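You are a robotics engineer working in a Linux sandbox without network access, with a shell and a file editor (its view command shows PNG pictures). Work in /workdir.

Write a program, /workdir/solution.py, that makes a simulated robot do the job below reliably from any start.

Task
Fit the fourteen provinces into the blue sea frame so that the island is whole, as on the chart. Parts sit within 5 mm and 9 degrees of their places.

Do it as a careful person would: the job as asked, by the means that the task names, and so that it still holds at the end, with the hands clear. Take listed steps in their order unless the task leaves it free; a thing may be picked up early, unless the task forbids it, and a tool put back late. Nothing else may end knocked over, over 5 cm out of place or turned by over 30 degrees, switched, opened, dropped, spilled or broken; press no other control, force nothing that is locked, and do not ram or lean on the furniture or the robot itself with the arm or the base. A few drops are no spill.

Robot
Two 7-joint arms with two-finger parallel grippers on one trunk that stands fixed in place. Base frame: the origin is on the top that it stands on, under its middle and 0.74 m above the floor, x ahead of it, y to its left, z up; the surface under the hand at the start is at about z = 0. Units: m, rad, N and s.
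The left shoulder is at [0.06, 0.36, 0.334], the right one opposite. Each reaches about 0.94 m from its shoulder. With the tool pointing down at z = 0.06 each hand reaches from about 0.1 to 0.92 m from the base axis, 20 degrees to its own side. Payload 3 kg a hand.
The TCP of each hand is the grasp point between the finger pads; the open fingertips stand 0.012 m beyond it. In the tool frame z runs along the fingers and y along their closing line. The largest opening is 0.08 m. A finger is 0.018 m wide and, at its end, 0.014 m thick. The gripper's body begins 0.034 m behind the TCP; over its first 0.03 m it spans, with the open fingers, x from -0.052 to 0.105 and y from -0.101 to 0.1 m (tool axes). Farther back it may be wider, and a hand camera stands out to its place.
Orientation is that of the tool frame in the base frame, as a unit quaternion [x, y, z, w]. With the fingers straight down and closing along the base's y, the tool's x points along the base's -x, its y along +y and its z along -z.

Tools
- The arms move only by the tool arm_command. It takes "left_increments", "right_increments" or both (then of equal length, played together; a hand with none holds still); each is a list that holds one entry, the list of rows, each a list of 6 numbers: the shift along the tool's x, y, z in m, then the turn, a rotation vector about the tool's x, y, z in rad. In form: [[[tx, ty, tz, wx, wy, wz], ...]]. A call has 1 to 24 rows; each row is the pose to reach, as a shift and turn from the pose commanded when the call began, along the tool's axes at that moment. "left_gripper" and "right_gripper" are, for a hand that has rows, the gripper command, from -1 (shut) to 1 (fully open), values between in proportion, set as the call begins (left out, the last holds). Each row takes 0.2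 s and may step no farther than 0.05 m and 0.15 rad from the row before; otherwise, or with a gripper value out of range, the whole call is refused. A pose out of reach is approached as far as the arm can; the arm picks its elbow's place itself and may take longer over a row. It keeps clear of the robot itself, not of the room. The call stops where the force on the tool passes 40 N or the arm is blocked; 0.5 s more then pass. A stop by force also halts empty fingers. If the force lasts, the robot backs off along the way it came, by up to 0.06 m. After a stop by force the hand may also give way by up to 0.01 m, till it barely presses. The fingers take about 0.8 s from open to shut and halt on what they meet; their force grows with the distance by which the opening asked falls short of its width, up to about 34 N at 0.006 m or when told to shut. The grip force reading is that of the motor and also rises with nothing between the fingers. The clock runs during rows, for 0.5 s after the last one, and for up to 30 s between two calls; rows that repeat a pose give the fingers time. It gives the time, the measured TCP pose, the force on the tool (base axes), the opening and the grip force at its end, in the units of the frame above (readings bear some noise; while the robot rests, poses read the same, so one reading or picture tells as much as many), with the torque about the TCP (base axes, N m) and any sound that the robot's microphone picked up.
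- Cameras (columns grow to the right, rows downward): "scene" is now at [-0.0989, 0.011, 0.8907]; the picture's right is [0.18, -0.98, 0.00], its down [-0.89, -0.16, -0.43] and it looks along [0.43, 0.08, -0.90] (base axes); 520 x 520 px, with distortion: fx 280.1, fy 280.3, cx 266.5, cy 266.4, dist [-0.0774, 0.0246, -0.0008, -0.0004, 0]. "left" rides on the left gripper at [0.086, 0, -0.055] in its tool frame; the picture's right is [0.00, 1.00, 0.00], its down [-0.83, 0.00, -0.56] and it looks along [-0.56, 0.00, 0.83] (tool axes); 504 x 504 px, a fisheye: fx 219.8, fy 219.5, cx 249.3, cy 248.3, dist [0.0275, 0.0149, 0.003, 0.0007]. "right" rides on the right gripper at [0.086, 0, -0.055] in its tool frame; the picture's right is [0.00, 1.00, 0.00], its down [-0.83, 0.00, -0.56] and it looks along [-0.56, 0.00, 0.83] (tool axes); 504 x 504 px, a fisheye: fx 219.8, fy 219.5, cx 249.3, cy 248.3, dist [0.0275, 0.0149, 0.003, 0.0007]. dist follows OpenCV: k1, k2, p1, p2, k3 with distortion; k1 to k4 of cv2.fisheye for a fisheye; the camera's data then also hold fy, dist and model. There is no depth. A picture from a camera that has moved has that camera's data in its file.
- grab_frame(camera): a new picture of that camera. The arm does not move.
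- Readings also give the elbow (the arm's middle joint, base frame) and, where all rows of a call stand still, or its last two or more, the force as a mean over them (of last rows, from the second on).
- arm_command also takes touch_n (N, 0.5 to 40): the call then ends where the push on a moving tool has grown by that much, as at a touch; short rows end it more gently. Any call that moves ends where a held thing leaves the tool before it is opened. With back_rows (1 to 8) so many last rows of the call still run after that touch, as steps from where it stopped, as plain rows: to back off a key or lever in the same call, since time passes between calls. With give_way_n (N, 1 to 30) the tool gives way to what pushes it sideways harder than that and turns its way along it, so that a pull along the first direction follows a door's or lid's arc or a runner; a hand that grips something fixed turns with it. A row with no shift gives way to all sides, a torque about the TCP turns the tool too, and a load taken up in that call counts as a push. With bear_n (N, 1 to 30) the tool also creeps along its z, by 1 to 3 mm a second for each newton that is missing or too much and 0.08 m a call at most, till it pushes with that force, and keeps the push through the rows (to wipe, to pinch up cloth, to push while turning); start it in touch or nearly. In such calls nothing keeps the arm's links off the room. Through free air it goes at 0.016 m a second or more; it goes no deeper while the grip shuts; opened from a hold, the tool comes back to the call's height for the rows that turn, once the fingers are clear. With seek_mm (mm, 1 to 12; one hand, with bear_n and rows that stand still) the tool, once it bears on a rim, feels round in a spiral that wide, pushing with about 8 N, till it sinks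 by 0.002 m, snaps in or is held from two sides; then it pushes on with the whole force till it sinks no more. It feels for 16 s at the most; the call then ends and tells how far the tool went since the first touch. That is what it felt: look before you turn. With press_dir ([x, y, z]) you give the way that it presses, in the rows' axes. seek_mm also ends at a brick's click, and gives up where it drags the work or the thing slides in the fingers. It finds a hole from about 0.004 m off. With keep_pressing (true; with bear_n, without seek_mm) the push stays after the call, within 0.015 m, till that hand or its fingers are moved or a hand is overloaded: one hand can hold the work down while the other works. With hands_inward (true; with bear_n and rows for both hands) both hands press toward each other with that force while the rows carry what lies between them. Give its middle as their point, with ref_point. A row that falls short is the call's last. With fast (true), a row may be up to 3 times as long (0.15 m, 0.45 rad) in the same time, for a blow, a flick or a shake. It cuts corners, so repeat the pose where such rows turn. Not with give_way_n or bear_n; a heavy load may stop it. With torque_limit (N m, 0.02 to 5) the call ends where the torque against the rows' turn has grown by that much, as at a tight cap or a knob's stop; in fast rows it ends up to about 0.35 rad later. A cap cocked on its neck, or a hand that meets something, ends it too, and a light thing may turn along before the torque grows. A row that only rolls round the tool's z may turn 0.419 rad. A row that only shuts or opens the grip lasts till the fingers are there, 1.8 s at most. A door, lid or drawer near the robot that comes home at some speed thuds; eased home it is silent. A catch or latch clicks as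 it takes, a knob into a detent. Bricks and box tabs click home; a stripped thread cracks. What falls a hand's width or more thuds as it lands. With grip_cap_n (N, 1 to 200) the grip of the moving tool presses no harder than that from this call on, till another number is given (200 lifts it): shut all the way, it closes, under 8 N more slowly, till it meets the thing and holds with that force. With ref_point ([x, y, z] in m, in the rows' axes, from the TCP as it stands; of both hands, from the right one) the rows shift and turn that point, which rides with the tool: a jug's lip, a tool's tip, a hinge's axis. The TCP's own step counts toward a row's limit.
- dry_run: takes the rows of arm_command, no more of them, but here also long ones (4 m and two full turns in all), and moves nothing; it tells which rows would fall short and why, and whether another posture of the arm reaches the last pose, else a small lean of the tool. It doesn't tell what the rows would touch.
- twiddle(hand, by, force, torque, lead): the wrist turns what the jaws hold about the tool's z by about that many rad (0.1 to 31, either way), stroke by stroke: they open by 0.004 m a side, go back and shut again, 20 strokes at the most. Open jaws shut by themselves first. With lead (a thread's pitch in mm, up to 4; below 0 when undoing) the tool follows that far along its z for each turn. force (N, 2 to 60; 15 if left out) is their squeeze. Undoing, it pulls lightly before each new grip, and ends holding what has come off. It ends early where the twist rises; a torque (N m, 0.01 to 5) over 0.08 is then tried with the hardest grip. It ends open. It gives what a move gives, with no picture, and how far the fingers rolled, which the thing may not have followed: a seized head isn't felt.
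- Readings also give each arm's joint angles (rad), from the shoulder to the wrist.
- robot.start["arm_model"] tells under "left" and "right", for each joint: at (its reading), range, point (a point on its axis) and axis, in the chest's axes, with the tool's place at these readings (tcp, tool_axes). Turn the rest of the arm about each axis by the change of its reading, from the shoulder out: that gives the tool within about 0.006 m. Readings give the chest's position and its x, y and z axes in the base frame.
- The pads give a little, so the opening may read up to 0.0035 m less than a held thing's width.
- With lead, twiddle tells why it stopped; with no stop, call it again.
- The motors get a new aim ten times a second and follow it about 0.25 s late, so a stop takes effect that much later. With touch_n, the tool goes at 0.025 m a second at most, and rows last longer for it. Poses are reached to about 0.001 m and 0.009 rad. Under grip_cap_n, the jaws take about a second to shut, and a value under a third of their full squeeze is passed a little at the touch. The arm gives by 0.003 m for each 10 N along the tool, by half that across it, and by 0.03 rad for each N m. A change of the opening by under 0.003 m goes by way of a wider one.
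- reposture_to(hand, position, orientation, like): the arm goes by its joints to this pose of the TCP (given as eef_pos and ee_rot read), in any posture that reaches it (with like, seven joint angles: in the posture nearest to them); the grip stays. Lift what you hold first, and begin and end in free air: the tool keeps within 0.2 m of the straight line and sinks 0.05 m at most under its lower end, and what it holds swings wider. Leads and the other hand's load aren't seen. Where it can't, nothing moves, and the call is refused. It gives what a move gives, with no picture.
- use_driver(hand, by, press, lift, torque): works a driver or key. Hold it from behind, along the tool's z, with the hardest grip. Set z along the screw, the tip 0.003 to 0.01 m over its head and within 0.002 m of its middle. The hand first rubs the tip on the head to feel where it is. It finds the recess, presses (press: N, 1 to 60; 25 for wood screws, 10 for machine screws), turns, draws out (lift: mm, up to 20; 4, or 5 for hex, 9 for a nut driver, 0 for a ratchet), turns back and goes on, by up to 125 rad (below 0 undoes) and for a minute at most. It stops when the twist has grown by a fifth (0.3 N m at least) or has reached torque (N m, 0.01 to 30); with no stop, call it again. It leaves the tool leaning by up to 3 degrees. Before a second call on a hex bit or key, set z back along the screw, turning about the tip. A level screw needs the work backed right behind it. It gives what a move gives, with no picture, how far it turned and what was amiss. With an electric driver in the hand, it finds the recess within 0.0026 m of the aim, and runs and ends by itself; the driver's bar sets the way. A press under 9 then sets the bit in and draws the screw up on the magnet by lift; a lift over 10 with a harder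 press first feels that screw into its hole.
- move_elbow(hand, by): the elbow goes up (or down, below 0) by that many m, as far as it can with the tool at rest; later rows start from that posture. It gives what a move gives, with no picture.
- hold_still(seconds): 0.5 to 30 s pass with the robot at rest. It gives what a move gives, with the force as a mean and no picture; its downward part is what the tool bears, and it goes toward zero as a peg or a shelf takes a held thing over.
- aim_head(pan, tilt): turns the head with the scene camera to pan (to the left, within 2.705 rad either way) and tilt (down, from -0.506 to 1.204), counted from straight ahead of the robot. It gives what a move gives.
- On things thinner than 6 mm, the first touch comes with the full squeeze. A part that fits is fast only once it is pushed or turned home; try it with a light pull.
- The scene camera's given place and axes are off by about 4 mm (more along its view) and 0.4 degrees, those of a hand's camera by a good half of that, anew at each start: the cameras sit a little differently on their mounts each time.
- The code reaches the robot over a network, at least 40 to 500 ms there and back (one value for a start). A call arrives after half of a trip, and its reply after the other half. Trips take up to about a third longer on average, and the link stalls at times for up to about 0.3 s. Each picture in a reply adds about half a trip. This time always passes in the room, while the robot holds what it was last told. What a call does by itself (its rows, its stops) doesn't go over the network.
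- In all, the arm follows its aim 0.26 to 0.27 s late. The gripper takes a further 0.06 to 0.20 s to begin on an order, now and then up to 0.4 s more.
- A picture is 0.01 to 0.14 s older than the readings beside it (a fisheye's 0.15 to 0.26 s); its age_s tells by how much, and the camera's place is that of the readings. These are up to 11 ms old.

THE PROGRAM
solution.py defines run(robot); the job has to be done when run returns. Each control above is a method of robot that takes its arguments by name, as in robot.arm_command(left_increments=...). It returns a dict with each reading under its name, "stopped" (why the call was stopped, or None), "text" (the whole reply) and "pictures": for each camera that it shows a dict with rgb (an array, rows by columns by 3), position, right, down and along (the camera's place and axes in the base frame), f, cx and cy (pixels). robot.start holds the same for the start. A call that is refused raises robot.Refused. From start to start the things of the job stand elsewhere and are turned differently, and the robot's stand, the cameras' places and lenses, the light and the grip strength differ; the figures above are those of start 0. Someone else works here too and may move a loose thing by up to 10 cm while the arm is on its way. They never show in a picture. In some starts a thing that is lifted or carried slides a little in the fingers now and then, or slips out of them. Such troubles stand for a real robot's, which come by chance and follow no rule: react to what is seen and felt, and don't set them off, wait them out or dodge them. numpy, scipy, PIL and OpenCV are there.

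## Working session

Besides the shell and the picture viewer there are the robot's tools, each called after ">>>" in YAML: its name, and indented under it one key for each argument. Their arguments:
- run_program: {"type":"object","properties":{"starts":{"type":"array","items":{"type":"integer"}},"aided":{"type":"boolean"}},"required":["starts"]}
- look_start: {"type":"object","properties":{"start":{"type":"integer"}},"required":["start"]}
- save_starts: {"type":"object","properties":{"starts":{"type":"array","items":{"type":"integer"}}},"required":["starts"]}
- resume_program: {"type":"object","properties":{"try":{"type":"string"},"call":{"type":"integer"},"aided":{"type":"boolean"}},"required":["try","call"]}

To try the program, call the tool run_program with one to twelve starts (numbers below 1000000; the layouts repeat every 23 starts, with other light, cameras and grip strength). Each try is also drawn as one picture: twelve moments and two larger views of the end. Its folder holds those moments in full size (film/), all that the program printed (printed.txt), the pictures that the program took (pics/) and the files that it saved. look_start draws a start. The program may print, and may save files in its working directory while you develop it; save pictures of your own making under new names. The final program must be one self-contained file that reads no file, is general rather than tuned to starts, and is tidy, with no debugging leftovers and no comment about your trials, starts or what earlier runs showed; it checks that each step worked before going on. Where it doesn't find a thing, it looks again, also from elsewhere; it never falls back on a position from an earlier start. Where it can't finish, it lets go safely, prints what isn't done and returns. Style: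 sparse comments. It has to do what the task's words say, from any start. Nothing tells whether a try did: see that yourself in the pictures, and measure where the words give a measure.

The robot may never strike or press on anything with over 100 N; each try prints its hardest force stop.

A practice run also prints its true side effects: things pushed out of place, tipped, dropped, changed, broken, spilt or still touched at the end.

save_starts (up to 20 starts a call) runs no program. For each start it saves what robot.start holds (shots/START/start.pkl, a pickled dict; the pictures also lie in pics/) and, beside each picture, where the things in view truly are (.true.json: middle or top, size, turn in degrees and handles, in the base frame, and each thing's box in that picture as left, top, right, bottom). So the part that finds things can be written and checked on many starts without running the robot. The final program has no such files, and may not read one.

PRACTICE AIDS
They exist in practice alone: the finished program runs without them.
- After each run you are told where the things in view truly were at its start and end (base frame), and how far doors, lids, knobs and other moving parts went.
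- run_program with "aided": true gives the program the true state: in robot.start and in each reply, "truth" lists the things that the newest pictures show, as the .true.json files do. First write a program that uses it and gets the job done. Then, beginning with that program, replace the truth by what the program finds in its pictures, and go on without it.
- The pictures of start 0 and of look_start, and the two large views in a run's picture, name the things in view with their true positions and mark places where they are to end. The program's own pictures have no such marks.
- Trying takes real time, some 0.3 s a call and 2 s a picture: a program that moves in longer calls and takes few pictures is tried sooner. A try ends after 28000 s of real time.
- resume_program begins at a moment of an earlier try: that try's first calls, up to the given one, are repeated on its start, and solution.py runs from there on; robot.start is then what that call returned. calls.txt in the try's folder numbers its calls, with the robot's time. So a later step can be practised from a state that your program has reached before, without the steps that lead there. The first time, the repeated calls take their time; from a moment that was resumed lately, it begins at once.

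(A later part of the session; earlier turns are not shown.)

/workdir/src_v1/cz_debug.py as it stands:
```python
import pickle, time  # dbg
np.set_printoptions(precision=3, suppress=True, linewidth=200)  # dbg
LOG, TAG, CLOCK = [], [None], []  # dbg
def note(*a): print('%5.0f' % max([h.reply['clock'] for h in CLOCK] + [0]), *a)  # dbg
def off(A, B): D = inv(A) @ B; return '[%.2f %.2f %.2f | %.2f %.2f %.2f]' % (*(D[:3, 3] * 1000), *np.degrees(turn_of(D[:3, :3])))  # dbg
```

```bash
cd /workdir && cat src/c_geom.py src/cz_debug.py src/d_arm.py
```

```text
UP = np.array([0.0, 0.0, 1.0])


def unit(v):
    return v / np.maximum(np.linalg.norm(v, axis=-1, keepdims=True), 1e-12)


def dot(a, b):
    return np.sum(a * b, axis=-1)


def wrap(a):
    return (a + np.pi) % (2 * np.pi) - np.pi


def spin(axis, angle):
    k = np.cross(np.eye(3), axis)
    a = np.asarray(angle, float)[..., None, None]
    return np.eye(3) + np.sin(a) * k + (1 - np.cos(a)) * (k @ k)


def angle_about(axis, a, b):
    return np.arctan2(dot(axis, np.cross(a, b)), dot(a, b))


def hand_axes(yaw, lean=0.0):
    """Fingers down; a positive lean raises the camera's side."""
    return spin(UP, yaw) @ np.diag([-1.0, 1.0, -1.0]) @ spin([0, 1, 0], lean)


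def rigid(R, p):
    T = np.eye(4)
    T[:3, :3], T[:3, 3] = R, p
    return T


def level(x, y, z, yaw):
    return rigid(spin(UP, yaw), [x, y, z])


def nudge(v):
    return rigid(Rotation.from_rotvec(v[3:]).as_matrix(), v[:3])


def turn_of(R):
    return Rotation.from_matrix(R).as_rotvec()


def raised(T, dz):
    return rigid(T[:3, :3], T[:3, 3] + dz * UP)


def apply(T, points):
    return points @ T[:3, :3].T + T[:3, 3]


def yaw_of(T):
    return np.arctan2(T[1, 0] - T[0, 1], T[0, 0] + T[1, 1])


def tilt_of(T):
    return np.arccos(min(T[2, 2], 1.0))


def apart(A, B):
    """Distance and angle between two poses."""
    return np.linalg.norm(A[:3, 3] - B[:3, 3]), np.linalg.norm(turn_of(A[:3, :3].T @ B[:3, :3]))


inv = np.linalg.inv


import pickle, time  # dbg
np.set_printoptions(precision=3, suppress=True, linewidth=200)  # dbg
LOG, TAG, CLOCK, JOB = [], [('start',)], [], []  # dbg
def note(*a): print('%5.0f' % max([h.reply['clock'] for h in CLOCK] + [0]), *a)  # dbg
def off(A, B): D = inv(A) @ B; return '[%.2f %.2f %.2f | %.2f %.2f %.2f]' % (*(D[:3, 3] * 1000), *np.degrees(turn_of(D[:3, :3])))  # dbg
# The right arm, stretched upward, as rods (link, end, end, radius) in mm from its foot.
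ARM_RODS = [
    (0, (7, 7, 0), (7, 7, 180), 70), (0, (0, -22, -5), (0, 22, -5), 58), (0, (-50, 0, 40), (-100, 0, 10), 74),
    (1, (0, 0, 170), (0, 0, 200), 56), (1, (0, -15, 230), (0, -72, 334), 56), (1, (0, -36, 334), (0, 0, 334), 56),
    (2, (0, 36, 334), (0, 72, 334), 56), (2, (0, 60, 365), (0, 10, 446), 56), (2, (0, 0, 480), (0, 0, 520), 56),
    (3, (0, 0, 555), (82, 56, 650), 57), (4, (82, 0, 650), (82, -56, 650), 57), (4, (55, -40, 685), (0, 0, 750), 57),
    (5, (0, 0, 785), (0, 0, 825), 57), (5, (0, 55, 865), (0, 85, 990), 40), (5, (0, 80, 1034), (0, 40, 1034), 50),
    (6, (0, 0, 1034), (-44, 0, 1034), 48), (6, (-88, 0, 995), (-88, 0, 1060), 46),
    (7, (-88, 0, 1085), (-88, 0, 1100), 45)]
# The hand, in mm along the tool's axes; the fingers come last.
HAND_RODS = [
    ((0, -77, -58), (0, 77, -58), 25), ((0, -77, -82), (0, 77, -82), 26), ((0, -65, -118), (0, 65, -118), 28),
    ((-10, 90, -46), (10, 90, -46), 12), ((-10, -90, -46), (10, -90, -46), 12),
    ((-40, -5, -55), (-40, 5, -55), 13), ((-40, -5, -71), (-40, 5, -71), 13),
    ((88, 0, -66), (88, 0, -66), 19), ((40, 0, -90), (65, 0, -78), 10)]
FINGER_RODS = [((0, 23, -1), (0, 35, -24), 11), ((0, -23, -1), (0, -35, -24), 11)]
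MAST_RODS = [((0, 0, 10), (0, 0, 70), 36), ((-15, 0, 110), (-150, 0, 850), 30), ((-110, 0, 900), (-110, 0, 900), 90)]
BODY_MARGIN, CHART_MARGIN, CRUISE_FLOOR = 0.03, 0.02, 0.043


def beads(a, b, radius):
    count = int(np.ceil(np.linalg.norm(np.subtract(b, a)) / (0.8 * radius))) + 1
    return np.c_[np.linspace(a, b, count), np.full(count, radius)] / 1000


MAST = np.vstack([beads(*rod) for rod in MAST_RODS])


def on_frame(frame, points, margin=0.0):
    return (np.abs(apply(inv(frame), points)[..., :2]) < FRAME_HALF + margin).all(-1)


class Room:
    """What the arms have to keep clear of, as far as it has been seen."""

    def __init__(self):
        self.chart, self.frame, self.span, self.knobs = None, None, None, np.zeros((0, 3))
        self.wall = 0.68

    def floor(self, p):
        return 0.006 + (RIM if self.frame is None else np.where(on_frame(self.frame, p, 0.025), RIM, PLATE))

    def distance(self, p):
        if self.chart is None:
            return np.minimum(p[..., 2] - CHART_HEIGHT + np.maximum(0.4 - p[..., 0], 0), self.wall + 0.05 - p[..., 0])
        x, y, z = np.moveaxis(apply(inv(self.chart), p), -1, 0)
        face = np.maximum(-y * np.sin(CHART_LEAN) + z * np.cos(CHART_LEAN), z - CHART_HEIGHT)
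        side = np.abs(x) - CHART_HALF_WIDTH
        # Beside the pieces, the chart's row of the table may hold other tall things.
        if self.span is not None:
            side = np.minimum(side, np.minimum(p[..., 1] - self.span[0], self.span[1] - p[..., 1]))
        wedge = np.hypot(np.maximum(face, 0), np.maximum(side, 0)) + np.minimum(np.maximum(face, side), 0)
        return np.minimum(wedge, self.wall + CHART_MARGIN - p[..., 0] - 0.1 * z)


class Chain:
    """Kinematics and clearances of one arm."""

    def __init__(self, model, chest, room):
        axis = unit(np.array(model['axis'], float))
        point = np.array(model['point']) + chest
        tcp, tool = np.array(model['tcp']) + chest, np.array(model['tool_axes']).T
        for i in range(7):
            back = spin(axis[i], -model['at'][i])
            axis[i + 1:] = axis[i + 1:] @ back.T
            point[i + 1:] = (point[i + 1:] - point[i]) @ back.T + point[i]
            tcp, tool = back @ (tcp - point[i]) + point[i], back @ tool
        self.axis, self.point, self.tcp, self.tool = np.round(axis), point, tcp, np.round(tool)
        self.low, self.high = np.array(model['range']).T + [[0.025], [-0.025]]
        self.foot = point[0] * [1, 1, 0]
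        self.outward = np.sign(self.foot[1])
        self.room, self.others, self.rng = room, MAST, np.random.default_rng(0)
        parts = [(k, beads(*rod) * [1, -self.outward, 1, 1] + [*self.foot, 0]) for k, *rod in ARM_RODS]
        parts += [(k, beads(*rod) + [*tcp, 0]) for k, rods in ((7, HAND_RODS), (8, FINGER_RODS)) for rod in rods]
        self.link = np.concatenate([[k] * len(b) for k, b in parts])
        shape = np.vstack([b for _, b in parts])
        self.centre, self.radius = shape[:, :3], shape[:, 3]

    def links(self, q):
        R, t = [np.broadcast_to(np.eye(3), q.shape[:-1] + (3, 3))], [np.zeros(q.shape[:-1] + (3,))]
        for i in range(7):
            turned = R[-1] @ spin(self.axis[i], q[..., i])
            t.append(t[-1] + (R[-1] - turned) @ self.point[i])
            R.append(turned)
        return R, t

    def forward(self, q):
        R, t = self.links(q)
        return R[7] @ self.tool, R[7] @ self.tcp + t[7]

    def balls(self, q):
        R, t = self.links(q)
        return np.concatenate([self.centre[self.link == k] @ np.swapaxes(R[min(k, 7)], -1, -2)
                               + t[min(k, 7)][..., None, :] for k in range(9)], -2)

    def slack(self, q, floor=None):
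        """Room to spare for each posture; with floor, the fingers too must stay above that height."""
        if len(q) > 400:
            return np.concatenate([self.slack(q[i:i + 400], floor) for i in range(0, len(q), 400)])
        balls, r = self.balls(q), self.radius
        far, wrist, trunk, body = self.link >= 3, self.link >= 5, self.link <= 2, (self.link >= 5) & (self.link < 8)
        a, b = balls[:, wrist], balls[:, trunk]
        squares = dot(a, a)[:, :, None] + dot(b, b)[:, None] - 2 * a @ np.swapaxes(b, 1, 2)
        own = (np.sqrt(np.maximum(squares, 0)) - r[trunk]).min(2) - r[wrist]
        rest = (cdist(balls[:, far].reshape(-1, 3), self.others[:, :3]) - self.others[:, 3]).min(1)
        height = balls[..., 2] - r
        gaps = [own - BODY_MARGIN, rest.reshape(len(q), -1) - r[far] - BODY_MARGIN,
                self.room.distance(balls[:, far]) - r[far] - CHART_MARGIN,
                balls[:, far, 0] - r[far] + 0.3, height[:, far & (self.link < 7)] - 0.07,
                3 * (height[:, body] - self.room.floor(balls[:, body]) if floor is None else height[:, wrist] - floor),
                np.minimum(q - self.low, self.high - q) / 4]
        if len(self.room.knobs):
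            near = cdist(balls[:, body].reshape(-1, 3), self.room.knobs).min(1)
            gaps.append(3 * (near.reshape(len(q), -1) - r[body] - 0.013))
        return np.min([g.min(1) for g in gaps], 0)

    def postures(self, R, p, swings):
        """The arm's postures (..., swing, 8, 7) for tool poses, nan where there is none.

        A swing turns the wrist about the tool's axis, away from the line to the arm's foot.
        """
        inward = np.einsum('...ij,...i->...j', R, (self.foot - p) * [1, 1, 0])
        q7 = wrap(-self.axis[6, 2] * np.arctan2(inward[..., 1], inward[..., 0])[..., None] + swings)
        link6 = (R @ self.tool.T)[..., None, :, :] @ spin(self.axis[6], -q7)
        a6, a7 = link6[..., 1], link6[..., 2]
        span = (p - self.point[0])[..., None, :] + link6 @ (self.point[4] - self.tcp)
        upper, fore = self.point[3] - self.point[0], self.point[4] - self.point[3]
        bend = (dot(span, span) - upper @ upper - fore @ fore) / (2 * np.linalg.norm(upper) * np.linalg.norm(fore))
        found = []
        with np.errstate(invalid='ignore'):
            q4 = np.arccos(bend) + angle_about(self.axis[3], fore, upper)
            rise = (spin(self.axis[3], -q4) @ upper + fore)[..., 2]
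            flat = span - a6 * dot(span, a6)[..., None]
            off = np.arccos(rise / np.linalg.norm(flat, axis=-1))[..., None]
            for side in (1, -1):
                a5 = unit(flat) * np.cos(off) + side * np.cross(a6, unit(flat)) * np.sin(off)
                a4 = unit(np.cross(span, a5))
                a3 = a5 * np.cos(q4)[..., None] - np.cross(a4, a5) * np.sin(q4)[..., None]
                for a2 in (unit(np.cross(UP, a3)), unit(np.cross(a3, UP))):
                    q = np.stack([np.arctan2(-a2[..., 0], a2[..., 1]), angle_about(a2, UP, a3), angle_about(a3, a2, a4),
                                  q4, angle_about(a5, a4, a6), angle_about(a6, a5, a7)], -1) * self.axis[:6].sum(1)
                    found += [np.concatenate([q, last[..., None]], -1) for last in (q7, q7 - 2 * np.pi)]
            q = np.stack(found, -2)
            q[~((q > self.low) & (q < self.high)).all(-1) | (np.abs(q[..., 2]) > 2.0)] = np.nan
        return q

    def settle(self, q, T, rows=slice(None)):
        """The posture nearest to q that has the tool at a pose, in the given rows of the pose's error."""
        for _ in range(12):
            turns, shifts = self.links(q)
            now = turns[7] @ self.tcp + shifts[7]
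            error = np.r_[T[:3, 3] - now, turn_of(T[:3, :3] @ (turns[7] @ self.tool).T)][rows]
            if np.abs(error).max() < 1e-4:
                return q
            axes = np.array([turns[i] @ self.axis[i] for i in range(7)])
            pivots = np.array([turns[i] @ self.point[i] + shifts[i] for i in range(7)])
            ease = np.clip(np.minimum(q - self.low, self.high - q) / 0.15, 0.05, 1)
            J = np.hstack([np.cross(axes, now - pivots), axes]).T[rows] * ease
            q = q + ease * (J.T @ np.linalg.solve(J @ J.T + 1e-6 * np.eye(len(J)), error))
        return None

    def at(self, q):
        return rigid(*self.forward(q))

    def hover(self, q, low, high, least):
        """From a posture at a low pose, one at a high pose from which the way down is clear; else None."""
        over = self.settle(q, high)
        back = None if over is None else self.settle(over, low)
        return over if back is not None and self.slack(np.array([over, back])).min() > least else None

    def levelled(self, q, load, height):
        """A posture near q with the tool at a height, and with the load, if there is one, level."""
        T = self.at(q)
        if load is not None:
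            T = level(0, 0, 0, yaw_of(T @ load)) @ inv(load)
        return self.settle(q, rigid(T[:3, :3], height * UP), [2] if load is None else [2, 3, 4])

    def leg(self, a, b, load, depth=4):
        """Postures after a up to b, between which straight joint moves keep the tool's height; None if there are none."""
        middle, height = (a + b) / 2, (self.at(a)[2, 3] + self.at(b)[2, 3]) / 2
        T = self.at(middle)
        sag = height - T[2, 3]
        kept = sag < 0.004 + 0.15 * max(height - 0.09, 0) and (load is None or sag > -0.012 and tilt_of(T @ load) < 0.12)
        if kept and np.abs(b - a)[:6].max() < 1.0:
            return [b]
        middle = self.levelled(middle, load, height) if not kept else middle
        if middle is None or depth == 0:
            return None
        halves = self.leg(a, middle, load, depth - 1), self.leg(middle, b, load, depth - 1)
        return halves[0] + halves[1] if all(halves) else None

    def route(self, start, goal, load, tries):
        """Postures from start to goal with clear straight joint moves between them, or None."""
        floor = CRUISE_FLOOR + (0 if load is None else PLATE)
        least = min(0.004, self.slack(np.array([start, goal]), floor).min() - 0.003)

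        def clear(a, b):
            path = self.leg(a, b, load)
            steps = [np.linspace(p, q, int(np.abs(q - p).max() / 0.04) + 2) for p, q in zip([a] + (path or []), path or [])]
            return path if path and self.slack(np.vstack(steps), floor).min() >= least else None
        if path := clear(start, goal):
            return path
        low = np.maximum(np.minimum(start, goal) - 0.9, self.low)
        high = np.minimum(np.maximum(start, goal) + 0.9, self.high)
        trees = [[[start]], [[goal]]]
        for turn in range(tries):
            aim, tips = self.rng.uniform(low, high), []
            for tree, stride in ((trees[turn % 2], 0.6), (trees[1 - turn % 2], np.inf)):
                branch = min(tree, key=lambda b: np.linalg.norm(b[-1] - aim))
                aim = branch[-1] + (aim - branch[-1]) * min(1, stride / np.linalg.norm(aim - branch[-1]))
                if load is not None and not tips:
                    aim = self.levelled(aim, load, self.at(start)[2, 3])
                if aim is None or not clear(branch[-1], aim):
                    break
                tips.append(branch + [aim])
                tree.append(tips[-1])
            if len(tips) == 2:
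                stops, path = tips[turn % 2][1:] + tips[1 - turn % 2][-2::-1], [start]
                while stops:
                    for k in range(len(stops), 0, -1):
                        if part := clear(path[-1], stops[k - 1]):
                            break
                    path, stops = path + (part or stops[:1]), stops[k:]
                return path[1:]
        return None
```

```bash
cd /workdir && cat src/f_hand.py src/fz_grips.py
```

```text
PARK = np.array([-1.57, -0.4, 0, 2.3, 0, 1.24, 0])
CAMERA = np.array([0.086, 0, -0.055])
SWINGS = np.array([0, 0.12, -0.12, 0.35, -0.35, 0.7, -0.7, 1.1, -1.1, 1.6, -1.6, 2.2, -2.2, 2.7, -2.7, np.pi])


class Blocked(Exception):
    """A step did not go as it should."""


class Hand(Chain):
    """An arm with its gripper and camera; load is the pose of the held piece in the tool's axes."""

    def __init__(self, robot, side, room):
        super().__init__(robot.start['arm_model'][side], np.array(robot.start['chest position']), room)
        self.robot, self.side, self.mate = robot, side, None
        self.errors, self.calibrated, self.load = np.zeros(9), False, None
        self.read(robot.start)
        self.opening = self.gap

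    def read(self, reply):
        self.q, self.force, self.torque, position = (np.array(reply[f'{self.side}_{name}'])
                                                     for name in ('joint angles', 'wrist_force', 'torque', 'eef_pos'))
        self.pose = rigid(Rotation.from_quat(reply[f'{self.side}_ee_rot']).as_matrix(), position)
        self.gap, self.stopped = reply[f'{self.side}_finger_gap'], reply.get('stopped')
        self.reply = reply  # dbg
        if self.stopped and 'as was asked' not in self.stopped: note('STOP', self.side, self.pose[:3, 3], self.gap, self.stopped)  # dbg
        if 'sound' in reply.get('text', '') or 'heard' in reply.get('text', ''): note('SOUND', [l for l in reply['text'].split('\n') if 'sound' in l or 'heard' in l])  # dbg

    def holds(self):
        return self.load is not None and self.gap > 0.007

    def mind(self, q):
        """Keeps clear of the other arm in that posture."""
        self.others = np.vstack([MAST, np.c_[self.mate.balls(q), self.mate.radius]])

    def move(self, T, step=0.02, **options):
        """A straight move of the tool; returns whether it ran to its end."""
        D = inv(self.pose) @ T
        shift, turn = D[:3, 3], turn_of(D[:3, :3])
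        count = min(int(max(np.linalg.norm(shift) / step, np.linalg.norm(turn) / 0.12)) + 1, 24)
        options[f'{self.side}_increments'] = [[(np.r_[shift, turn] * (k + 1) / count).tolist() for k in range(count)]]
        self.read(self.robot.arm_command(**options))
        return not self.stopped

    def fingers(self, opening):
        if opening != self.opening:
            self.opening = opening
            self.move(self.pose, **{f'{self.side}_gripper': opening / 0.04 - 1})

    def rise(self, height):
        if self.pose[2, 3] < height:
            self.move(raised(self.pose, height - self.pose[2, 3]))

    def assume(self, q, T=None):
        """A move by the joints."""
        T = self.at(q) if T is None else T
        try:
            self.read(self.robot.reposture_to(hand=self.side, position=T[:3, 3].tolist(), like=q.tolist(),
                                              orientation=Rotation.from_matrix(T[:3, :3]).as_quat().tolist()))
        except self.robot.Refused as refusal:
            note('REFUSED', self.side, T[:3, 3], self.q, q, self.slack(np.array([self.q, q])), refusal)  # dbg
            raise Blocked(f'the {self.side} arm cannot get there: {refusal}')
        if np.abs(self.q - q).max() > 0.4: note('OTHER', self.side, q, self.q, self.slack(np.array([q, self.q])))  # dbg
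        if self.stopped or apart(self.pose, T)[0] > 0.01:
            raise Blocked(f'the {self.side} arm did not arrive: {self.stopped}')

    def posture_at(self, T, least=-0.012):
        q = self.settle(self.q, T)
        if q is None or self.slack(q[None])[0] < least:
            raise Blocked(f'the {self.side} arm has no room')
        return q

    def shift(self, T):
        """A short move by the joints, which is more exact than one by rows."""
        self.assume(self.posture_at(T), T)

    def put(self, T):
        """Brings the load to a pose close by; returns by how much it stays above it."""
        self.shift(T @ inv(self.load))
        return (self.pose @ self.load)[2, 3] - T[2, 3]

    def travel(self, goal):
        self.mind(self.mate.q)
        for _ in range(4):
            path = self.route(self.q, goal, self.load, 400)
            if path is None:
                break
            for k, q in enumerate(path, 1):
                before = self.q
                try:
                    self.assume(q)
                except Blocked:
                    if self.stopped and 'force' in self.stopped:
                        self.assume(before)
                    raise
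                if k == len(path):
                    return
                if np.abs(self.q - q).max() > 0.25:
                    break
        raise Blocked(f'no clear way for the {self.side} arm')

    def park(self):
        if np.abs(self.q - PARK).max() > 0.3:
            self.travel(PARK)

    def look(self):
        self.read(self.robot.hold_still(seconds=0.5))
        reply = self.robot.grab_frame(camera=self.side)
        picture = reply['pictures'][self.side]
        LOG.append(dict(pic=picture, gap=self.gap, tool=self.pose, errors=self.errors, side=self.side, load=self.load, q=self.q, tag=TAG[0], frame=JOB[0].frame, clock=self.reply['clock'], truth=reply.get('truth')))  # dbg
        return View(picture, self.gap, self.pose).correct(self.errors)

    def choices(self, poses, floor=None, least=0.0):
        """For each pose of the tool, its clear postures and their costs."""
        poses = np.array(poses)
        q = self.postures(poses[:, :3, :3], poses[:, :3, 3], SWINGS).reshape(len(poses), -1, 7)
        owner, column = np.nonzero(~np.isnan(q[..., 0]))
        q = q[owner, column]
        slack = self.slack(q, floor) if len(q) else np.zeros(0)
        cost = (0.25 * np.abs(q[:, 2]) + 0.3 * np.abs(q[:, 4]) + 2 * np.maximum(0.5 - q[:, 5], 0)
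                + 2 * np.maximum(0.7 - q[:, 3], 0) + 2.5 * np.exp(-np.maximum(slack, -0.01) / 0.008))
        return [(q[mine], cost[mine]) for mine in ((owner == k) & (slack > least) for k in range(len(poses)))]

    def effort(self, a, b):
        return np.abs(a - b) @ [0.3, 0.3, 0.3, 0.3, 0.3, 0.3, 0.12]

    def vantage(self, point, height, yaws):
        """The best posture, and its cost, that has a point in the camera's view from about that height."""
        poses, extra = [], []
        for pull in (0, 0.1, 0.2):
            for yaw in yaws:
                R = hand_axes(yaw, 0.25)
                eye = (point + pull * unit((self.foot - point) * [1, 1, 0])
                       + (height + pull / 2) * (UP - 0.25 * spin(UP, yaw)[:, 0]))
                poses.append(rigid(R, eye - R @ CAMERA))
                extra.append(12 * pull)
        self.mind(PARK)
        options = [(c + e + self.effort(q, self.q), q)
                   for (qs, costs), e in zip(self.choices(poses, CRUISE_FLOOR, 0.006), extra) for q, c in zip(qs, costs)]
        return min(options, key=lambda option: option[0], default=(np.inf, None))


ALL_YAWS = np.arange(24) * np.pi / 12
FINGER_ROOM = 0.013
Grip = namedtuple('Grip', 'pose width cost')


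def grip_at(yaw, lean, x, y, tips, width, cost):
    """A grip in a thing's axes; x and y count along the turned axes, tips is the height of the fingers' lowest edge."""
    height = tips + 0.012 * np.cos(lean) + 0.009 * abs(np.sin(lean))
    return Grip(rigid(hand_axes(yaw, lean), spin(UP, yaw) @ [x, y, height]), width, cost + 3 * abs(lean))


def knob_grips(leans, out=0.0, tips=0.0025):
    """Out moves the tool toward the side to which it leans."""
    return [grip_at(yaw, lean, out * np.sign(lean), 0, tips, 2 * KNOB_RADIUS, 150 * out)
            for yaw in ALL_YAWS for lean in leans]


def plate_grips(piece):
    """Grips across the plate, beside the knob, where its edges are parallel enough."""
    grips = []
    for yaw, out in product(ALL_YAWS, (0.008, 0.014, 0.02, 0.026)):
        x, y, _ = (piece.points @ spin(UP, yaw)).T
        halves = [y[np.abs(x + out + offset) < 0.0035] for offset in (-0.0055, 0.0015)]
        if min(map(len, halves)) > 4:
            ends = np.array([[half.min(), half.max()] for half in halves])
            low, high, taper = ends.min(), ends.max(), np.ptp(ends, axis=0).max()
            if taper < 0.0045 and 0.02 < high - low < 0.066:
                grips.append(grip_at(yaw, -0.45, -out, (low + high) / 2, 0.0017 - PLATE, high - low, 2 + 400 * taper))
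    return grips


def rim_grips():
    """Grips on the frame's rim where it is narrowest."""
    grips = []
    for yaw in np.arange(4) * np.pi / 2:
        edge, coast = (outline @ spin(UP, yaw)[:2, :2] for outline in SEA)
        (x, inner), outer = coast[coast[:, 1].argmax()], edge[:, 1].max()
        grips += [grip_at(yaw + turn, 0, sign * x, sign * (inner + outer) / 2, TRAY - RIM + 0.002, outer - inner, 0)
                  for turn, sign in ((0, 1), (np.pi, -1))]
    return grips


# Each set is tried unless an earlier one has given a plan below its cost.
EXACT_GRIPS = [(knob_grips([0]), 2.5), (knob_grips([-0.25, 0.3]), 4.5),
               (knob_grips([-0.25, 0.5, 0.7], 0.004), np.inf)]
ANY_GRIPS = [(grips, 5) for grips, _ in EXACT_GRIPS] + [(knob_grips([-0.45], 0.005), 5),
                                                        (knob_grips([-0.58], 0.009, 0.006), np.inf)]
```

```bash
cd /workdir && cat src/g_job.py
```

```text
HOVER, CARRY = 0.04, 0.05
Plan = namedtuple('Plan', 'cost hand grip first last goal')


def carried(T):
    """A piece's pose at carrying height."""
    return level(*T[:2, 3], CARRY + PLATE, yaw_of(T))


def on_table(T):
    return T[2, 3] < PLATE + 0.001


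class Job:
    def __init__(self, robot):
        self.room = Room()
        self.hands = [Hand(robot, side, self.room) for side in ('left', 'right')]
        self.hands[0].mate, self.hands[1].mate = self.hands[::-1]
        self.pieces = [Piece(*province) for province in PROVINCES]
        self.tray = Tray(self.pieces)
        self.frame, self.table, self.chart_score = None, None, 0.45
        self.rng = np.random.default_rng(0)

    def loose(self):
        return [piece for piece in self.pieces if piece.seat is None]

    def able(self):
        return [hand for hand in self.hands if hand.calibrated]

    def knobs(self, but=None):
        poses = [p.pose if p.seat is None else self.frame @ p.seat for p in self.pieces if p is not but]
        return np.reshape([T[:3, 3] + (KNOB - 0.005) * T[:3, 2] for T in poses if T is not None], (-1, 3))

    def map_room(self, but=None):
        self.room.frame, self.room.knobs = self.frame, self.knobs(but)

    def is_free(self, points, margin, but):
        """Whether points on the table are that far from the frame and from the other pieces."""
        taken = [apply(p.pose, scale * p.points) for p in self.loose() if p is not but and p.pose is not None
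                 for scale in (0.4, 1)]
        near = cdist(points[:, :2], np.reshape(np.concatenate(taken + [np.zeros((0, 3))]), (-1, 3))[:, :2]).min(1, initial=1)
        return ~on_frame(self.frame, points, margin) & (near > margin)

    # Seeing

    def look_at(self, point, height, yaws=ALL_YAWS[::2], hands=None):
        """A view of a point, or None if no arm gets there."""
        point = np.array([point[0], point[1], 0])
        options = [(*hand.vantage(point, height, yaws), hand) for hand in hands or self.hands]
        cost, q, hand = min(options, key=lambda option: option[0])
        if q is None:
            return None
        try:
            hand.mate.park()
            hand.travel(q)
        except Blocked as trouble:
            note('look_at blocked', trouble)  # dbg
            return None
        return hand.look()

    def take_in(self, view):
        """Adds what a view shows of the chart, the frame and the loose pieces on the table."""
        if self.chart_score < 0.62:
            chart, score = find_chart(view)
            if score > self.chart_score:
                self.room.chart, self.chart_score = chart, score
                self.room.wall = chart[0, 3] + CHART_DEPTH + CHART_HALF_WIDTH * abs(chart[0, 0])
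                note('chart', chart[:2, 3], np.degrees(yaw_of(chart)), score)  # dbg
        if self.frame is None:
            self.frame = find_frame(view)
            if self.frame is not None: note('frame', self.frame[:2, 3], np.degrees(yaw_of(self.frame)))  # dbg
        for colour in {piece.colour for piece in self.loose() if piece.trust < 0.55}:
            kinds = [piece for piece in self.pieces if piece.colour == colour]
            for spot in view.spots(colour, PLATE):
                if self.room.chart is not None and self.room.distance(spot) < 0:
                    continue
                if self.frame is not None and on_frame(self.frame, spot):
                    continue
                piece, T, trust = recognise(view, kinds, spot)
                if trust > piece.trust and piece.seat is None:
                    piece.pose, piece.trust = T, trust
                    note('  seen', piece.name, T[:2, 3], '%.0f %.2f' % (np.degrees(yaw_of(T)), trust))  # dbg

    def survey(self, wanted, yaws):
        """Looks over the table till the frame, the chart and the wanted pieces are known."""
        points = [(0.36, y) for y in (0.25, 0.52, 0.8, 0, -0.22, -0.45)]
        points += [(0.17, y) for y in (-0.55, -0.14, 0.14, 0.58, 0.85)] + [(0.55, y) for y in (0.8, 0.5, 0.2, -0.1, -0.4)]
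        for point in points:
            if self.frame is not None and self.room.chart is not None and all(p.trust > 0.3 for p in wanted):
                return
            if self.frame is None or abs(point[1] - self.frame[1, 3]) < 0.6:
                TAG[0] = ('survey', point)  # dbg
                view = self.look_at(point, 0.4 if point[0] > 0.3 else 0.3, yaws)
                note('survey', point, None if view is None else view.eye)  # dbg
                if view:
                    self.take_in(view)

    def find_stray(self, view, piece):
        """Looks around a piece's last pose for it, also aslant or on top of others."""
        T, score = view.match(piece, turned(level(*piece.pose[:2, 3], RIM + 0.005, 0), np.pi, 0.12), 0.12)
        T, score, share = find_aslant(view, piece, T)
        twin = min([apart(T, self.frame @ p.seat)[0] for p in self.pieces if p.colour == piece.colour and p.seat is not None] + [1])
        note('  stray', piece.name, T[:3, 3], 'tilt %.0f score %.2f share %.2f' % (np.degrees(tilt_of(T)), score, share))  # dbg
        if score > 0.45 and share > 0.3 and twin > 0.015 and self.room.distance(T[:3, 3]) > 0:
            piece.pose, piece.trust = T, 0.35

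    def find(self, piece):
        """Looks for a piece near its last pose, then on the frame, then all over the table."""
        for spot in [T for T in (piece.pose, self.frame) if T is not None]:
            for side in (0, np.pi):
                TAG[0] = ('find', piece.name)  # dbg
                view = self.look_at(spot[:3, 3], 0.2, side + grid(1.2, 0.4))
                if view:
                    self.take_in(view)
                    if not piece.trust:
                        piece.pose = spot
                        self.find_stray(view, piece)
                if piece.trust:
                    return
        self.survey([piece], ALL_YAWS[::2])
        if not piece.trust:
            raise Blocked('it is not to be seen')

    def calibrate(self, hand):
        TAG[0] = ('calib',)  # dbg
        views = [self.look_at(self.frame[:3, 3], 0.16, yaw + grid(0.6, 0.3), [hand]) for yaw in np.arange(-1, 3) * np.pi / 2]
        views = [view for view in views if view]
        if views:
            self.track_frame(views[0])
            hand.errors, self.frame = calibrate(views, self.frame)
            hand.calibrated = True
            note('calibrated', hand.side, len(views), hand.errors * 1000, self.frame[:2, 3], np.degrees(yaw_of(self.frame)))  # dbg

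    def track_frame(self, view):
        """Updates the frame's pose, and the view's height and tilt; returns how far the corners have moved."""
        T, share = fit([view], FRAME, self.frame)
        if share < 0.5:
            other = view.match(FRAME, turned(self.frame, 0.8, 0.04), 0.13)[0]
            T, share = max((T, share), fit([view], FRAME, other), key=lambda result: result[1])
        if share < 0.25:
            raise Blocked('the frame is not in view')
        T = view.level_by(FRAME, T)
        distance, turn = apart(T, self.frame)
        note('  frame share %.2f moved' % share, off(self.frame, T))  # dbg
        self.frame = T
        return distance + 0.17 * turn

    def locate(self, view, piece):
        """Updates a loose piece's pose from a near view; returns how far it has moved."""
        T, score = view.match(piece, turned(level(*piece.pose[:2, 3], PLATE, yaw_of(piece.pose)), 0.12, 0.06), 0.02)
        T, share = fit([view], piece, T)
        found = score > 0.5 and share > 0.75 and not on_frame(self.frame, T[:3, 3])
        if not found:
            T, score, share = find_aslant(view, piece, piece.pose)
            found = score > 0.45 and share > 0.3
        note('  locate %.2f %.2f' % (score, share), off(piece.pose, T), T[:3, 3])  # dbg
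        if not found:
            piece.trust = 0
            self.take_in(view)
            raise Blocked('it is not where it was')
        (distance, turn), piece.pose = apart(T, piece.pose), T
        return distance + 0.04 * turn

    def measure_load(self, hand, view, piece):
        """Updates the held piece's pose in the fingers."""
        expected = hand.pose @ hand.load
        jaws = level(0, 0, 0.014, np.arctan2(-hand.load[1, 0], hand.load[1, 1]))
        slid, turning = [0.002, 0.002, 0.002, 0, 0.05, 0.05], [0.002, 0.002, 0, 0, 0, 0.05]
        T, share = fit([view], piece, expected, slid, jaws)
        if share < 0.6:
            other = view.match(piece, turned(expected, 0.6, 0.05), 0.008)[0]
            T, share = max((T, share), fit([view], piece, other, slid, jaws), key=lambda result: result[1])
        D = inv(expected) @ T
        free = T  # dbg
        if abs(D[2, 3]) < 0.001 and tilt_of(D) < 0.045:
            T, share = fit([view], piece, expected @ level(*D[:2, 3], 0, yaw_of(D)), turning)
        note('  load %.2f gap %.4f' % (share, hand.gap), off(expected @ jaws, T @ jaws), off(expected @ jaws, free @ jaws))  # dbg
        if share < 0.3 or not hand.holds():
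            raise Blocked('it is not in the fingers as it should be')
        hand.load = inv(hand.pose) @ T

    def watch(self, hand, piece):
        """Measures the frame and the held piece in one picture; returns how far the frame has moved."""
        view = hand.look()
        moved = self.track_frame(view)
        self.measure_load(hand, view, piece)
        return moved

    def seat_in(self, view, piece):
        """Where in the frame a view shows a placed piece, and the score."""
        T, score = view.match(piece, turned(self.frame @ piece.seat, 0.16, 0.04), 0.007)
        T = fit([view], piece, T, [0.001, 0.001, 0, 0, 0, 0.02], reaches=(3, 2))[0]
        return inv(self.frame) @ T, score

    def unseat(self, piece):
        piece.pose, piece.trust, piece.seat = self.frame @ piece.seat, 0, None

    def check_seat(self, view, piece):
        """Updates the seats around a piece just let go; one that is not flat shows away from where it was put."""
        self.track_frame(view)
        for other in self.pieces:
            if other.seat is not None and apart(other.home, piece.home)[0] < 0.08:
                T, score = self.seat_in(view, other)
                note('    seat %-18s %.2f' % (other.name, score), off(other.home, other.seat), off(other.home, T))  # dbg
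                if score > 0.45 and apart(T, other.seat)[0] < 0.0033:
                    other.seat = T
                elif other is piece:
                    self.unseat(piece)
        if piece.seat is None:
            raise Blocked('it does not lie flat in its place')

    def inspect(self):
        """Looks at the island from two sides; a piece that is not flat in its place counts as loose again."""
        TAG[0] = ('inspect',)  # dbg
        sights = {piece: [] for piece in self.pieces if piece.seat is not None}
        for side in (0, np.pi):
            view = self.look_at(self.frame[:3, 3], 0.22, side + grid(1.2, 0.3), self.able())
            if view:
                self.track_frame(view)
                for piece in sights:
                    sights[piece].append(self.seat_in(view, piece))
        for piece, found in sights.items():
            seats = [T for T, score in found if score > max(0.35, 0.6 * max(score for _, score in found))]
            errors = [apart(T, piece.home) for T in seats]
            note('inspect %-18s' % piece.name, np.array([f[1] for f in found]), *[off(piece.home, T) for T in seats], off(piece.home, piece.seat))  # dbg
            if found and (not seats or (np.mean(errors, 0) > [0.0046, 0.14]).any() or apart(seats[0], seats[-1])[0] > 0.0033):
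                note('UNSEATED', piece.name)  # dbg
                self.unseat(piece)

    # Planning

    def plans(self, start, goals, grips, hands, failed=()):
        """For each grip that brings a thing from start to one of the goals, the best way to do so."""
        for hand in hands:
            hand.mind(PARK)
            usable = [(grip, *first) for grip, first in zip(grips, hand.choices([start @ grip.pose for grip in grips]))
                      if len(first[0])] if grips else []
            for goal in goals if usable else []:
                lasts = hand.choices([goal @ grip.pose for grip, _, _ in usable])
                for (grip, first, first_cost), (last, last_cost) in zip(usable, lasts):
                    if len(last):
                        cost = ((first_cost + 0.3 * hand.effort(first, hand.q))[:, None] + last_cost
                                + hand.effort(first[:, None], last))
                        i, j = np.unravel_index(cost.argmin(), cost.shape)
                        doubt = sum(3 for other, pose in failed if other is hand and apart(pose, grip.pose)[1] < 0.4)
                        yield Plan(cost.min() + grip.cost + doubt, hand, grip, first[i], last[j], goal)

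    def proved(self, plan, start):
        """The plan with the posture that hovers over the start as its first; None if a part of the way is not clear."""
        hand, grip = plan.hand, plan.grip.pose
        over = hand.hover(plan.first, start @ grip, raised(start @ grip, HOVER), -0.002)
        ends = [hand.hover(q, T @ grip, carried(T) @ grip, -0.002) for q, T in ((plan.first, start), (plan.last, plan.goal))]
        if all(q is not None for q in [over, *ends]) and hand.route(*ends, inv(grip), 16):
            return plan._replace(first=over)
        return None

    def plan(self, start, goals, grip_sets, hands, failed=()):
        """The best plan, or None."""
        best = None
        for grips, good in grip_sets:
            for plan in sorted(self.plans(start, goals, grips, hands, failed), key=lambda plan: plan.cost)[:16]:
                if best and plan.cost > best.cost:
                    break
                best = self.proved(plan, start) or best
            if best and best.cost < good:
                break
        return best

    def free_spots(self, piece):
        """A few places in the open to set a piece down, among those where the pieces lay."""
        spots = np.array([(x, y, PLATE) for x in np.arange(0.1, 0.6, 0.02) for y in np.arange(-0.6, 1, 0.02)])
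        spots = spots[self.is_free(spots, PIECE_RADIUS + 0.015, piece) & (self.table.find_simplex(spots[:, :2]) >= 0)]
        feet = cdist(spots, [hand.foot for hand in self.hands] + [np.zeros(3)])
        cost = (10 * np.maximum(0.26 - feet, 0).sum(1) + 10 * np.maximum(0.13 - self.room.distance(spots), 0)
                + 5 * np.maximum(feet - 0.8, 0).sum(1) + np.linalg.norm(spots - self.frame[:3, 3], axis=1))
        chosen = []
        for spot in spots[np.argsort(cost)]:
            if len(chosen) < 3 and all(np.linalg.norm(spot - other) > 0.12 for other in chosen):
                chosen.append(spot)
        return [level(*spot, yaw_of(piece.pose) + turn) for spot in chosen for turn in np.arange(4) * np.pi / 2]

    def dragging_plan(self, piece):
        """A plan to draw a piece by its plate toward the open, where its knob is out of reach."""
        pinches = []
        for grip in plate_grips(piece) if on_table(piece.pose) else []:
            fingers = np.outer([-1, 1], [0, grip.width / 2 + FINGER_ROOM, 0])
            if self.is_free(apply(piece.pose @ grip.pose, fingers), 0.012, piece).all():
                pinches.append(grip)
        goals = [level(*reach * spin(UP, yaw)[:, 0], 0) @ piece.pose for yaw in ALL_YAWS for reach in (0.02, 0.04)]
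        goals = [T for T in goals if self.is_free(apply(T, piece.points), 0.005, piece).all()]
        goals = sorted(goals, key=lambda T: self.crowding(T[None, :3, 3]))[:2]
        return self.plan(piece.pose, goals, [(pinches, np.inf)], self.hands)

    # Handling

    def approach(self, plan):
        plan.hand.mate.park()
        plan.hand.fingers(plan.grip.width + FINGER_ROOM)
        plan.hand.travel(plan.first)

    def grasp(self, hand, T, grip):
        """Goes down on a thing at pose T, and shuts the fingers."""
        goal = T @ grip.pose
        hand.posture_at(goal, -0.003)
        hand.shift(rigid(goal[:3, :3], goal[:3, 3] + 0.022 * T[:3, 2]))
        if not hand.move(rigid(goal[:3, :3], goal[:3, 3] + 0.004 * T[:3, 2]), touch_n=5):
            raise Blocked('the fingers met something')
        hand.shift(goal)
        before = hand.pose  # dbg
        hand.fingers(0)
        note('  grip', off(goal, before), off(goal, hand.pose), '%.4f of %.4f' % (hand.gap, grip.width))  # dbg
        if abs(hand.gap + 0.0015 - grip.width) > 0.002 + 0.1 * grip.width:
            raise Blocked('the fingers missed it')

    def release(self, hand):
        hand.load = None
        hand.fingers(min(max(hand.gap + 0.0015, 2 * KNOB_RADIUS) + FINGER_ROOM, 0.08))
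        if TAG[0][0] == 'seated': TAG[0] = ('opened', TAG[0][1]); hand.look()  # dbg
        hand.rise(CARRY + 0.022)

    def close_in(self, piece, plan):
        """Hovers over a piece till a near view confirms its pose."""
        self.approach(plan)
        TAG[0] = ('hover', piece.name)  # dbg
        for _ in range(3):
            if self.locate(plan.hand.look(), piece) < 0.006:
                break
            plan.hand.shift(raised(piece.pose @ plan.grip.pose, HOVER))

    def pick(self, piece, plan):
        hand = plan.hand
        self.close_in(piece, plan)
        self.grasp(hand, piece.pose, plan.grip)
        hand.load = inv(hand.pose) @ piece.pose
        hand.put(raised(piece.pose, 0.012))
        hand.put(carried(piece.pose))
        if not hand.holds():
            raise Blocked('it stayed behind')

    def drag(self, start, plan):
        """Slides a thing over the table; returns its new pose."""
        hand = plan.hand
        self.grasp(hand, start, plan.grip)
        hand.move(plan.goal @ plan.grip.pose, 0.005, touch_n=25)
        T = hand.pose @ inv(plan.grip.pose)
        self.release(hand)
        return level(*T[:2, 3], start[2, 3], yaw_of(T))

    def carry(self, hand, goal):
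        """Takes the load to carrying height over a pose."""
        hand.mind(hand.mate.q)
        low, high = goal @ inv(hand.load), carried(goal) @ inv(hand.load)
        (postures, costs), = hand.choices([low], least=-0.004)
        for q in postures[np.argsort(costs + hand.effort(postures, hand.q))[:8]]:
            over = hand.hover(q, low, high, -0.006)
            if over is not None and hand.route(hand.q, over, hand.load, 60):
                return hand.travel(over)
        raise Blocked(f'the {hand.side} arm cannot take it there')

    def set_down(self, hand, piece):
        """Lowers the load till it touches, and lets go."""
        for _ in range(3):
            if not hand.move(raised(hand.pose, PLATE - 0.004 - (hand.pose @ hand.load)[2, 3]), 0.004, touch_n=3):
                break
        piece.pose, piece.trust = hand.pose @ hand.load, 0.5
        note('  set down', piece.pose[:3, 3])  # dbg
        self.release(hand)

    def miss(self, hand, piece, force, torque):
        """The step in the piece's axes (x, y, turn) that takes it off the rim on which it bears."""
        lever = np.cross(UP, torque + np.cross([0, 0, 0.022], force)) / max(force[2], 3)
        spot = apply(inv(hand.load), hand.pose[:3, :3].T @ lever) * [1, 1, 0]
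        k = np.argmax(unit(piece.points) @ spot)
        inward = np.cross(UP, piece.tangents[k])
        note('    bears at', spot[:2] * 1000, 'rim', piece.points[k, :2] * 1000, force, torque)  # dbg
        sure = min(np.linalg.norm(spot) / np.linalg.norm(piece.points[k]), 1)
        return 0.0007 * sure * np.r_[inward[:2], np.cross(piece.points[k], inward)[2] / 0.04 ** 2]

    def enter(self, hand, piece, entry):
        """Gets the piece down between its neighbours; where it lands on a rim, it is moved away from that."""
        offset = np.zeros(3)
        for attempt in range(12):
            aim = entry @ level(*offset[:2], 0, offset[2])
            hand.put(raised(self.frame @ aim, PLATE + 0.003))
            TAG[0] = ('low', piece.name)  # dbg
            if self.watch(hand, piece) > 0.01:
                raise Blocked('the frame has moved')
            hand.put(raised(self.frame @ aim, PLATE + 0.001))
            force, torque = hand.force, hand.torque
            note('  above', off(self.frame @ entry, hand.pose @ hand.load))  # dbg
            if all(hand.put(raised(self.frame @ aim, height)) < 0.0014 for height in (PLATE - 0.0022, PLATE - 0.0042)):
                note('  IN after', attempt, off(self.frame @ entry, hand.pose @ hand.load), hand.force - force)  # dbg
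                return
            note('  perched', off(self.frame @ entry, hand.pose @ hand.load))  # dbg
            D = inv(self.frame @ entry) @ hand.pose @ hand.load
            offset = (0.8 * np.r_[D[:2, 3], yaw_of(D)] + self.miss(hand, piece, hand.force - force, hand.torque - torque)
                      + self.rng.normal(0, [0.00015, 0.00015, 0.005]))
        raise Blocked('it does not go in')

    def insert(self, hand, piece):
        TAG[0] = ('over', piece.name)  # dbg
        for _ in range(3):
            self.carry(hand, self.frame @ piece.home)
            if self.watch(hand, piece) < 0.01:
                break
            self.map_room(piece)
        entry, seat = self.tray.way_in(piece)
        note('  play %.2f' % self.tray.play, off(piece.home, entry), off(piece.home, seat))  # dbg
        self.enter(hand, piece, entry)
        hand.put(raised(self.frame @ seat, 0.002))
        note('  slid', off(self.frame @ seat, hand.pose @ hand.load), hand.force)  # dbg
        short = hand.put(raised(self.frame @ seat, -0.0007))
        note('  floor', off(self.frame @ seat, hand.pose @ hand.load), hand.force)  # dbg
        if short > 0.0037:
            raise Blocked('it does not go down')
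        D = inv(self.frame) @ hand.pose @ hand.load
        piece.seat = level(*D[:2, 3], piece.home[2, 3], yaw_of(D))
        TAG[0] = ('seated', piece.name); hand.look()  # dbg
        self.release(hand)
        TAG[0] = ('placed', piece.name)  # dbg
        self.check_seat(hand.look(), piece)

    def bring(self, piece):
        """One go at a piece: into its place, or else into the open."""
        if not piece.trust:
            self.find(piece)
        self.map_room(piece)
        plan = direct = self.plan(piece.pose, [self.frame @ piece.home], EXACT_GRIPS, self.able(), piece.failed)
        if not direct or direct.cost > 6:
            staged = self.plan(piece.pose, self.free_spots(piece), ANY_GRIPS, self.hands, piece.failed)
            if staged and (not direct or staged.cost + 1.5 < direct.cost):
                plan = staged
        if plan is None:
            return self.draw_out(piece)
        note('==', piece.name, plan.hand.side, 'direct' if plan is direct else plan.goal[:2, 3], '%.2f lean %.2f' % (plan.cost, plan.grip.pose[2, 0]), plan.first, plan.last)  # dbg
        piece.failed.append((plan.hand, plan.grip.pose))
        self.pick(piece, plan)
        if plan is direct:
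            self.insert(plan.hand, piece)
        else:
            self.carry(plan.hand, plan.goal)
            self.set_down(plan.hand, piece)
        piece.failed.clear()

    def draw_out(self, piece):
        plan = self.dragging_plan(piece)
        if plan is None:
            raise Blocked('it is out of reach')
        note('== drag', piece.name, plan.hand.side, plan.goal[:2, 3], '%.2f width %.3f' % (plan.cost, plan.grip.width), plan.first)  # dbg
        self.close_in(piece, plan)
        piece.pose = self.drag(piece.pose, plan)
        self.locate(plan.hand.look(), piece)

    def recover(self, piece):
        """After a failed step, gets the hands free and clear."""
        for hand in self.hands:
            if hand.holds():
                hand.rise(hand.pose[2, 3] + CARRY + PLATE - (hand.pose @ hand.load)[2, 3])
                for spot in self.free_spots(piece) + [piece.pose] * int(on_table(piece.pose)):
                    with suppress(Blocked):
                        if hand.holds():
                            self.carry(hand, spot)
                        break
            if hand.holds():
                self.set_down(hand, piece)
            elif hand.load is not None:
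                piece.pose, piece.trust = level(*(hand.pose @ hand.load)[:2, 3], PLATE, 0), 0
            if hand.opening == 0:
                self.release(hand)
            hand.rise(CARRY + 0.022)

    def crowding(self, points):
        """By how much any of some points is too near to the arms' feet or the mast."""
        return (np.array([0.17, 0.17, 0.12]) - cdist(points, [hand.foot for hand in self.hands] + [np.zeros(3)])).max()

    def free_frame(self):
        """Where places in the frame are too near to the robot, draws it a little toward the open, by its rim."""
        places = np.array([piece.home[:3, 3] for piece in self.pieces])
        if self.crowding(apply(self.frame, places)) < 0.018:
            return

        def cost(T):
            pushed = np.maximum(PIECE_RADIUS - cdist(apply(T, FRAME.points), self.knobs()).min(0), 0).sum()
            return max(self.crowding(apply(T, places)), 0) + 0.3 * pushed + 0.1 * apart(T, self.frame)[0]
        shifts = [level(x, y, 0, 0) for x, y in product(grid(0.04, 0.005), repeat=2) if np.hypot(x, y) < 0.04]
        self.map_room()
        plan = self.plan(self.frame, [min((T @ self.frame for T in shifts), key=cost)], [(rim_grips(), np.inf)], self.hands)
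        note('free frame', plan and (plan.goal[:2, 3] - self.frame[:2, 3], plan.hand.side, plan.cost, plan.grip.pose[:3, 3]))  # dbg
        if plan:
            self.approach(plan)
            TAG[0] = ('rim',)  # dbg
            self.track_frame(plan.hand.look())
            self.frame = self.drag(self.frame, plan)
            self.track_frame(plan.hand.look())

    def prepare(self):
        for hand in self.hands:
            hand.fingers(2 * KNOB_RADIUS + FINGER_ROOM)
            hand.rise(0.36)
        for hand in self.hands:
            self.take_in(hand.look())
        self.survey(self.pieces, grid(0.5, 0.5))
        self.survey([], ALL_YAWS[::2])
        if self.frame is None or self.room.chart is None:
            raise Blocked('the frame and the chart are not both to be seen')
        things = np.vstack([self.knobs()[:, :2], apply(self.frame, np.c_[SEA[0], np.zeros(4)])[:, :2]])
        self.table = Delaunay(things)
        self.room.span = things[:, 1].min() - 0.15, things[:, 1].max() + 0.15
        self.room.wall = max(self.room.wall, things[:, 0].max() + PIECE_RADIUS)
        for hand in sorted(self.hands, key=lambda hand: np.abs(hand.q - PARK).max() < 0.3):
            self.calibrate(hand)
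        try:
            self.free_frame()
        except Blocked as trouble:
            note('BLOCKED', trouble)  # dbg
            self.recover(None)

    def work(self):
        self.prepare()
        for _ in range(3):
            for piece in self.loose():
                for _ in range(7):
                    try:
                        self.bring(piece)
                    except Blocked as trouble:
                        note('BLOCKED', trouble)  # dbg
                        self.recover(piece)
                    if piece.seat is not None:
                        break
            self.inspect()
            if not self.loose():
                break


def run(robot):
    job = Job(robot)
    CLOCK[:], JOB[:] = job.hands, [job]  # dbg
    try:
        job.work()
        for hand in job.hands:
            hand.park()
    except (Blocked, robot.Refused) as trouble:
        print('Stopped:', trouble)
    finally:  # dbg
        pickle.dump(LOG, open('log.pkl', 'wb'))  # dbg
    for piece in job.loose():
        print(f'Not done: the {piece.name} province is not in its place.')
```

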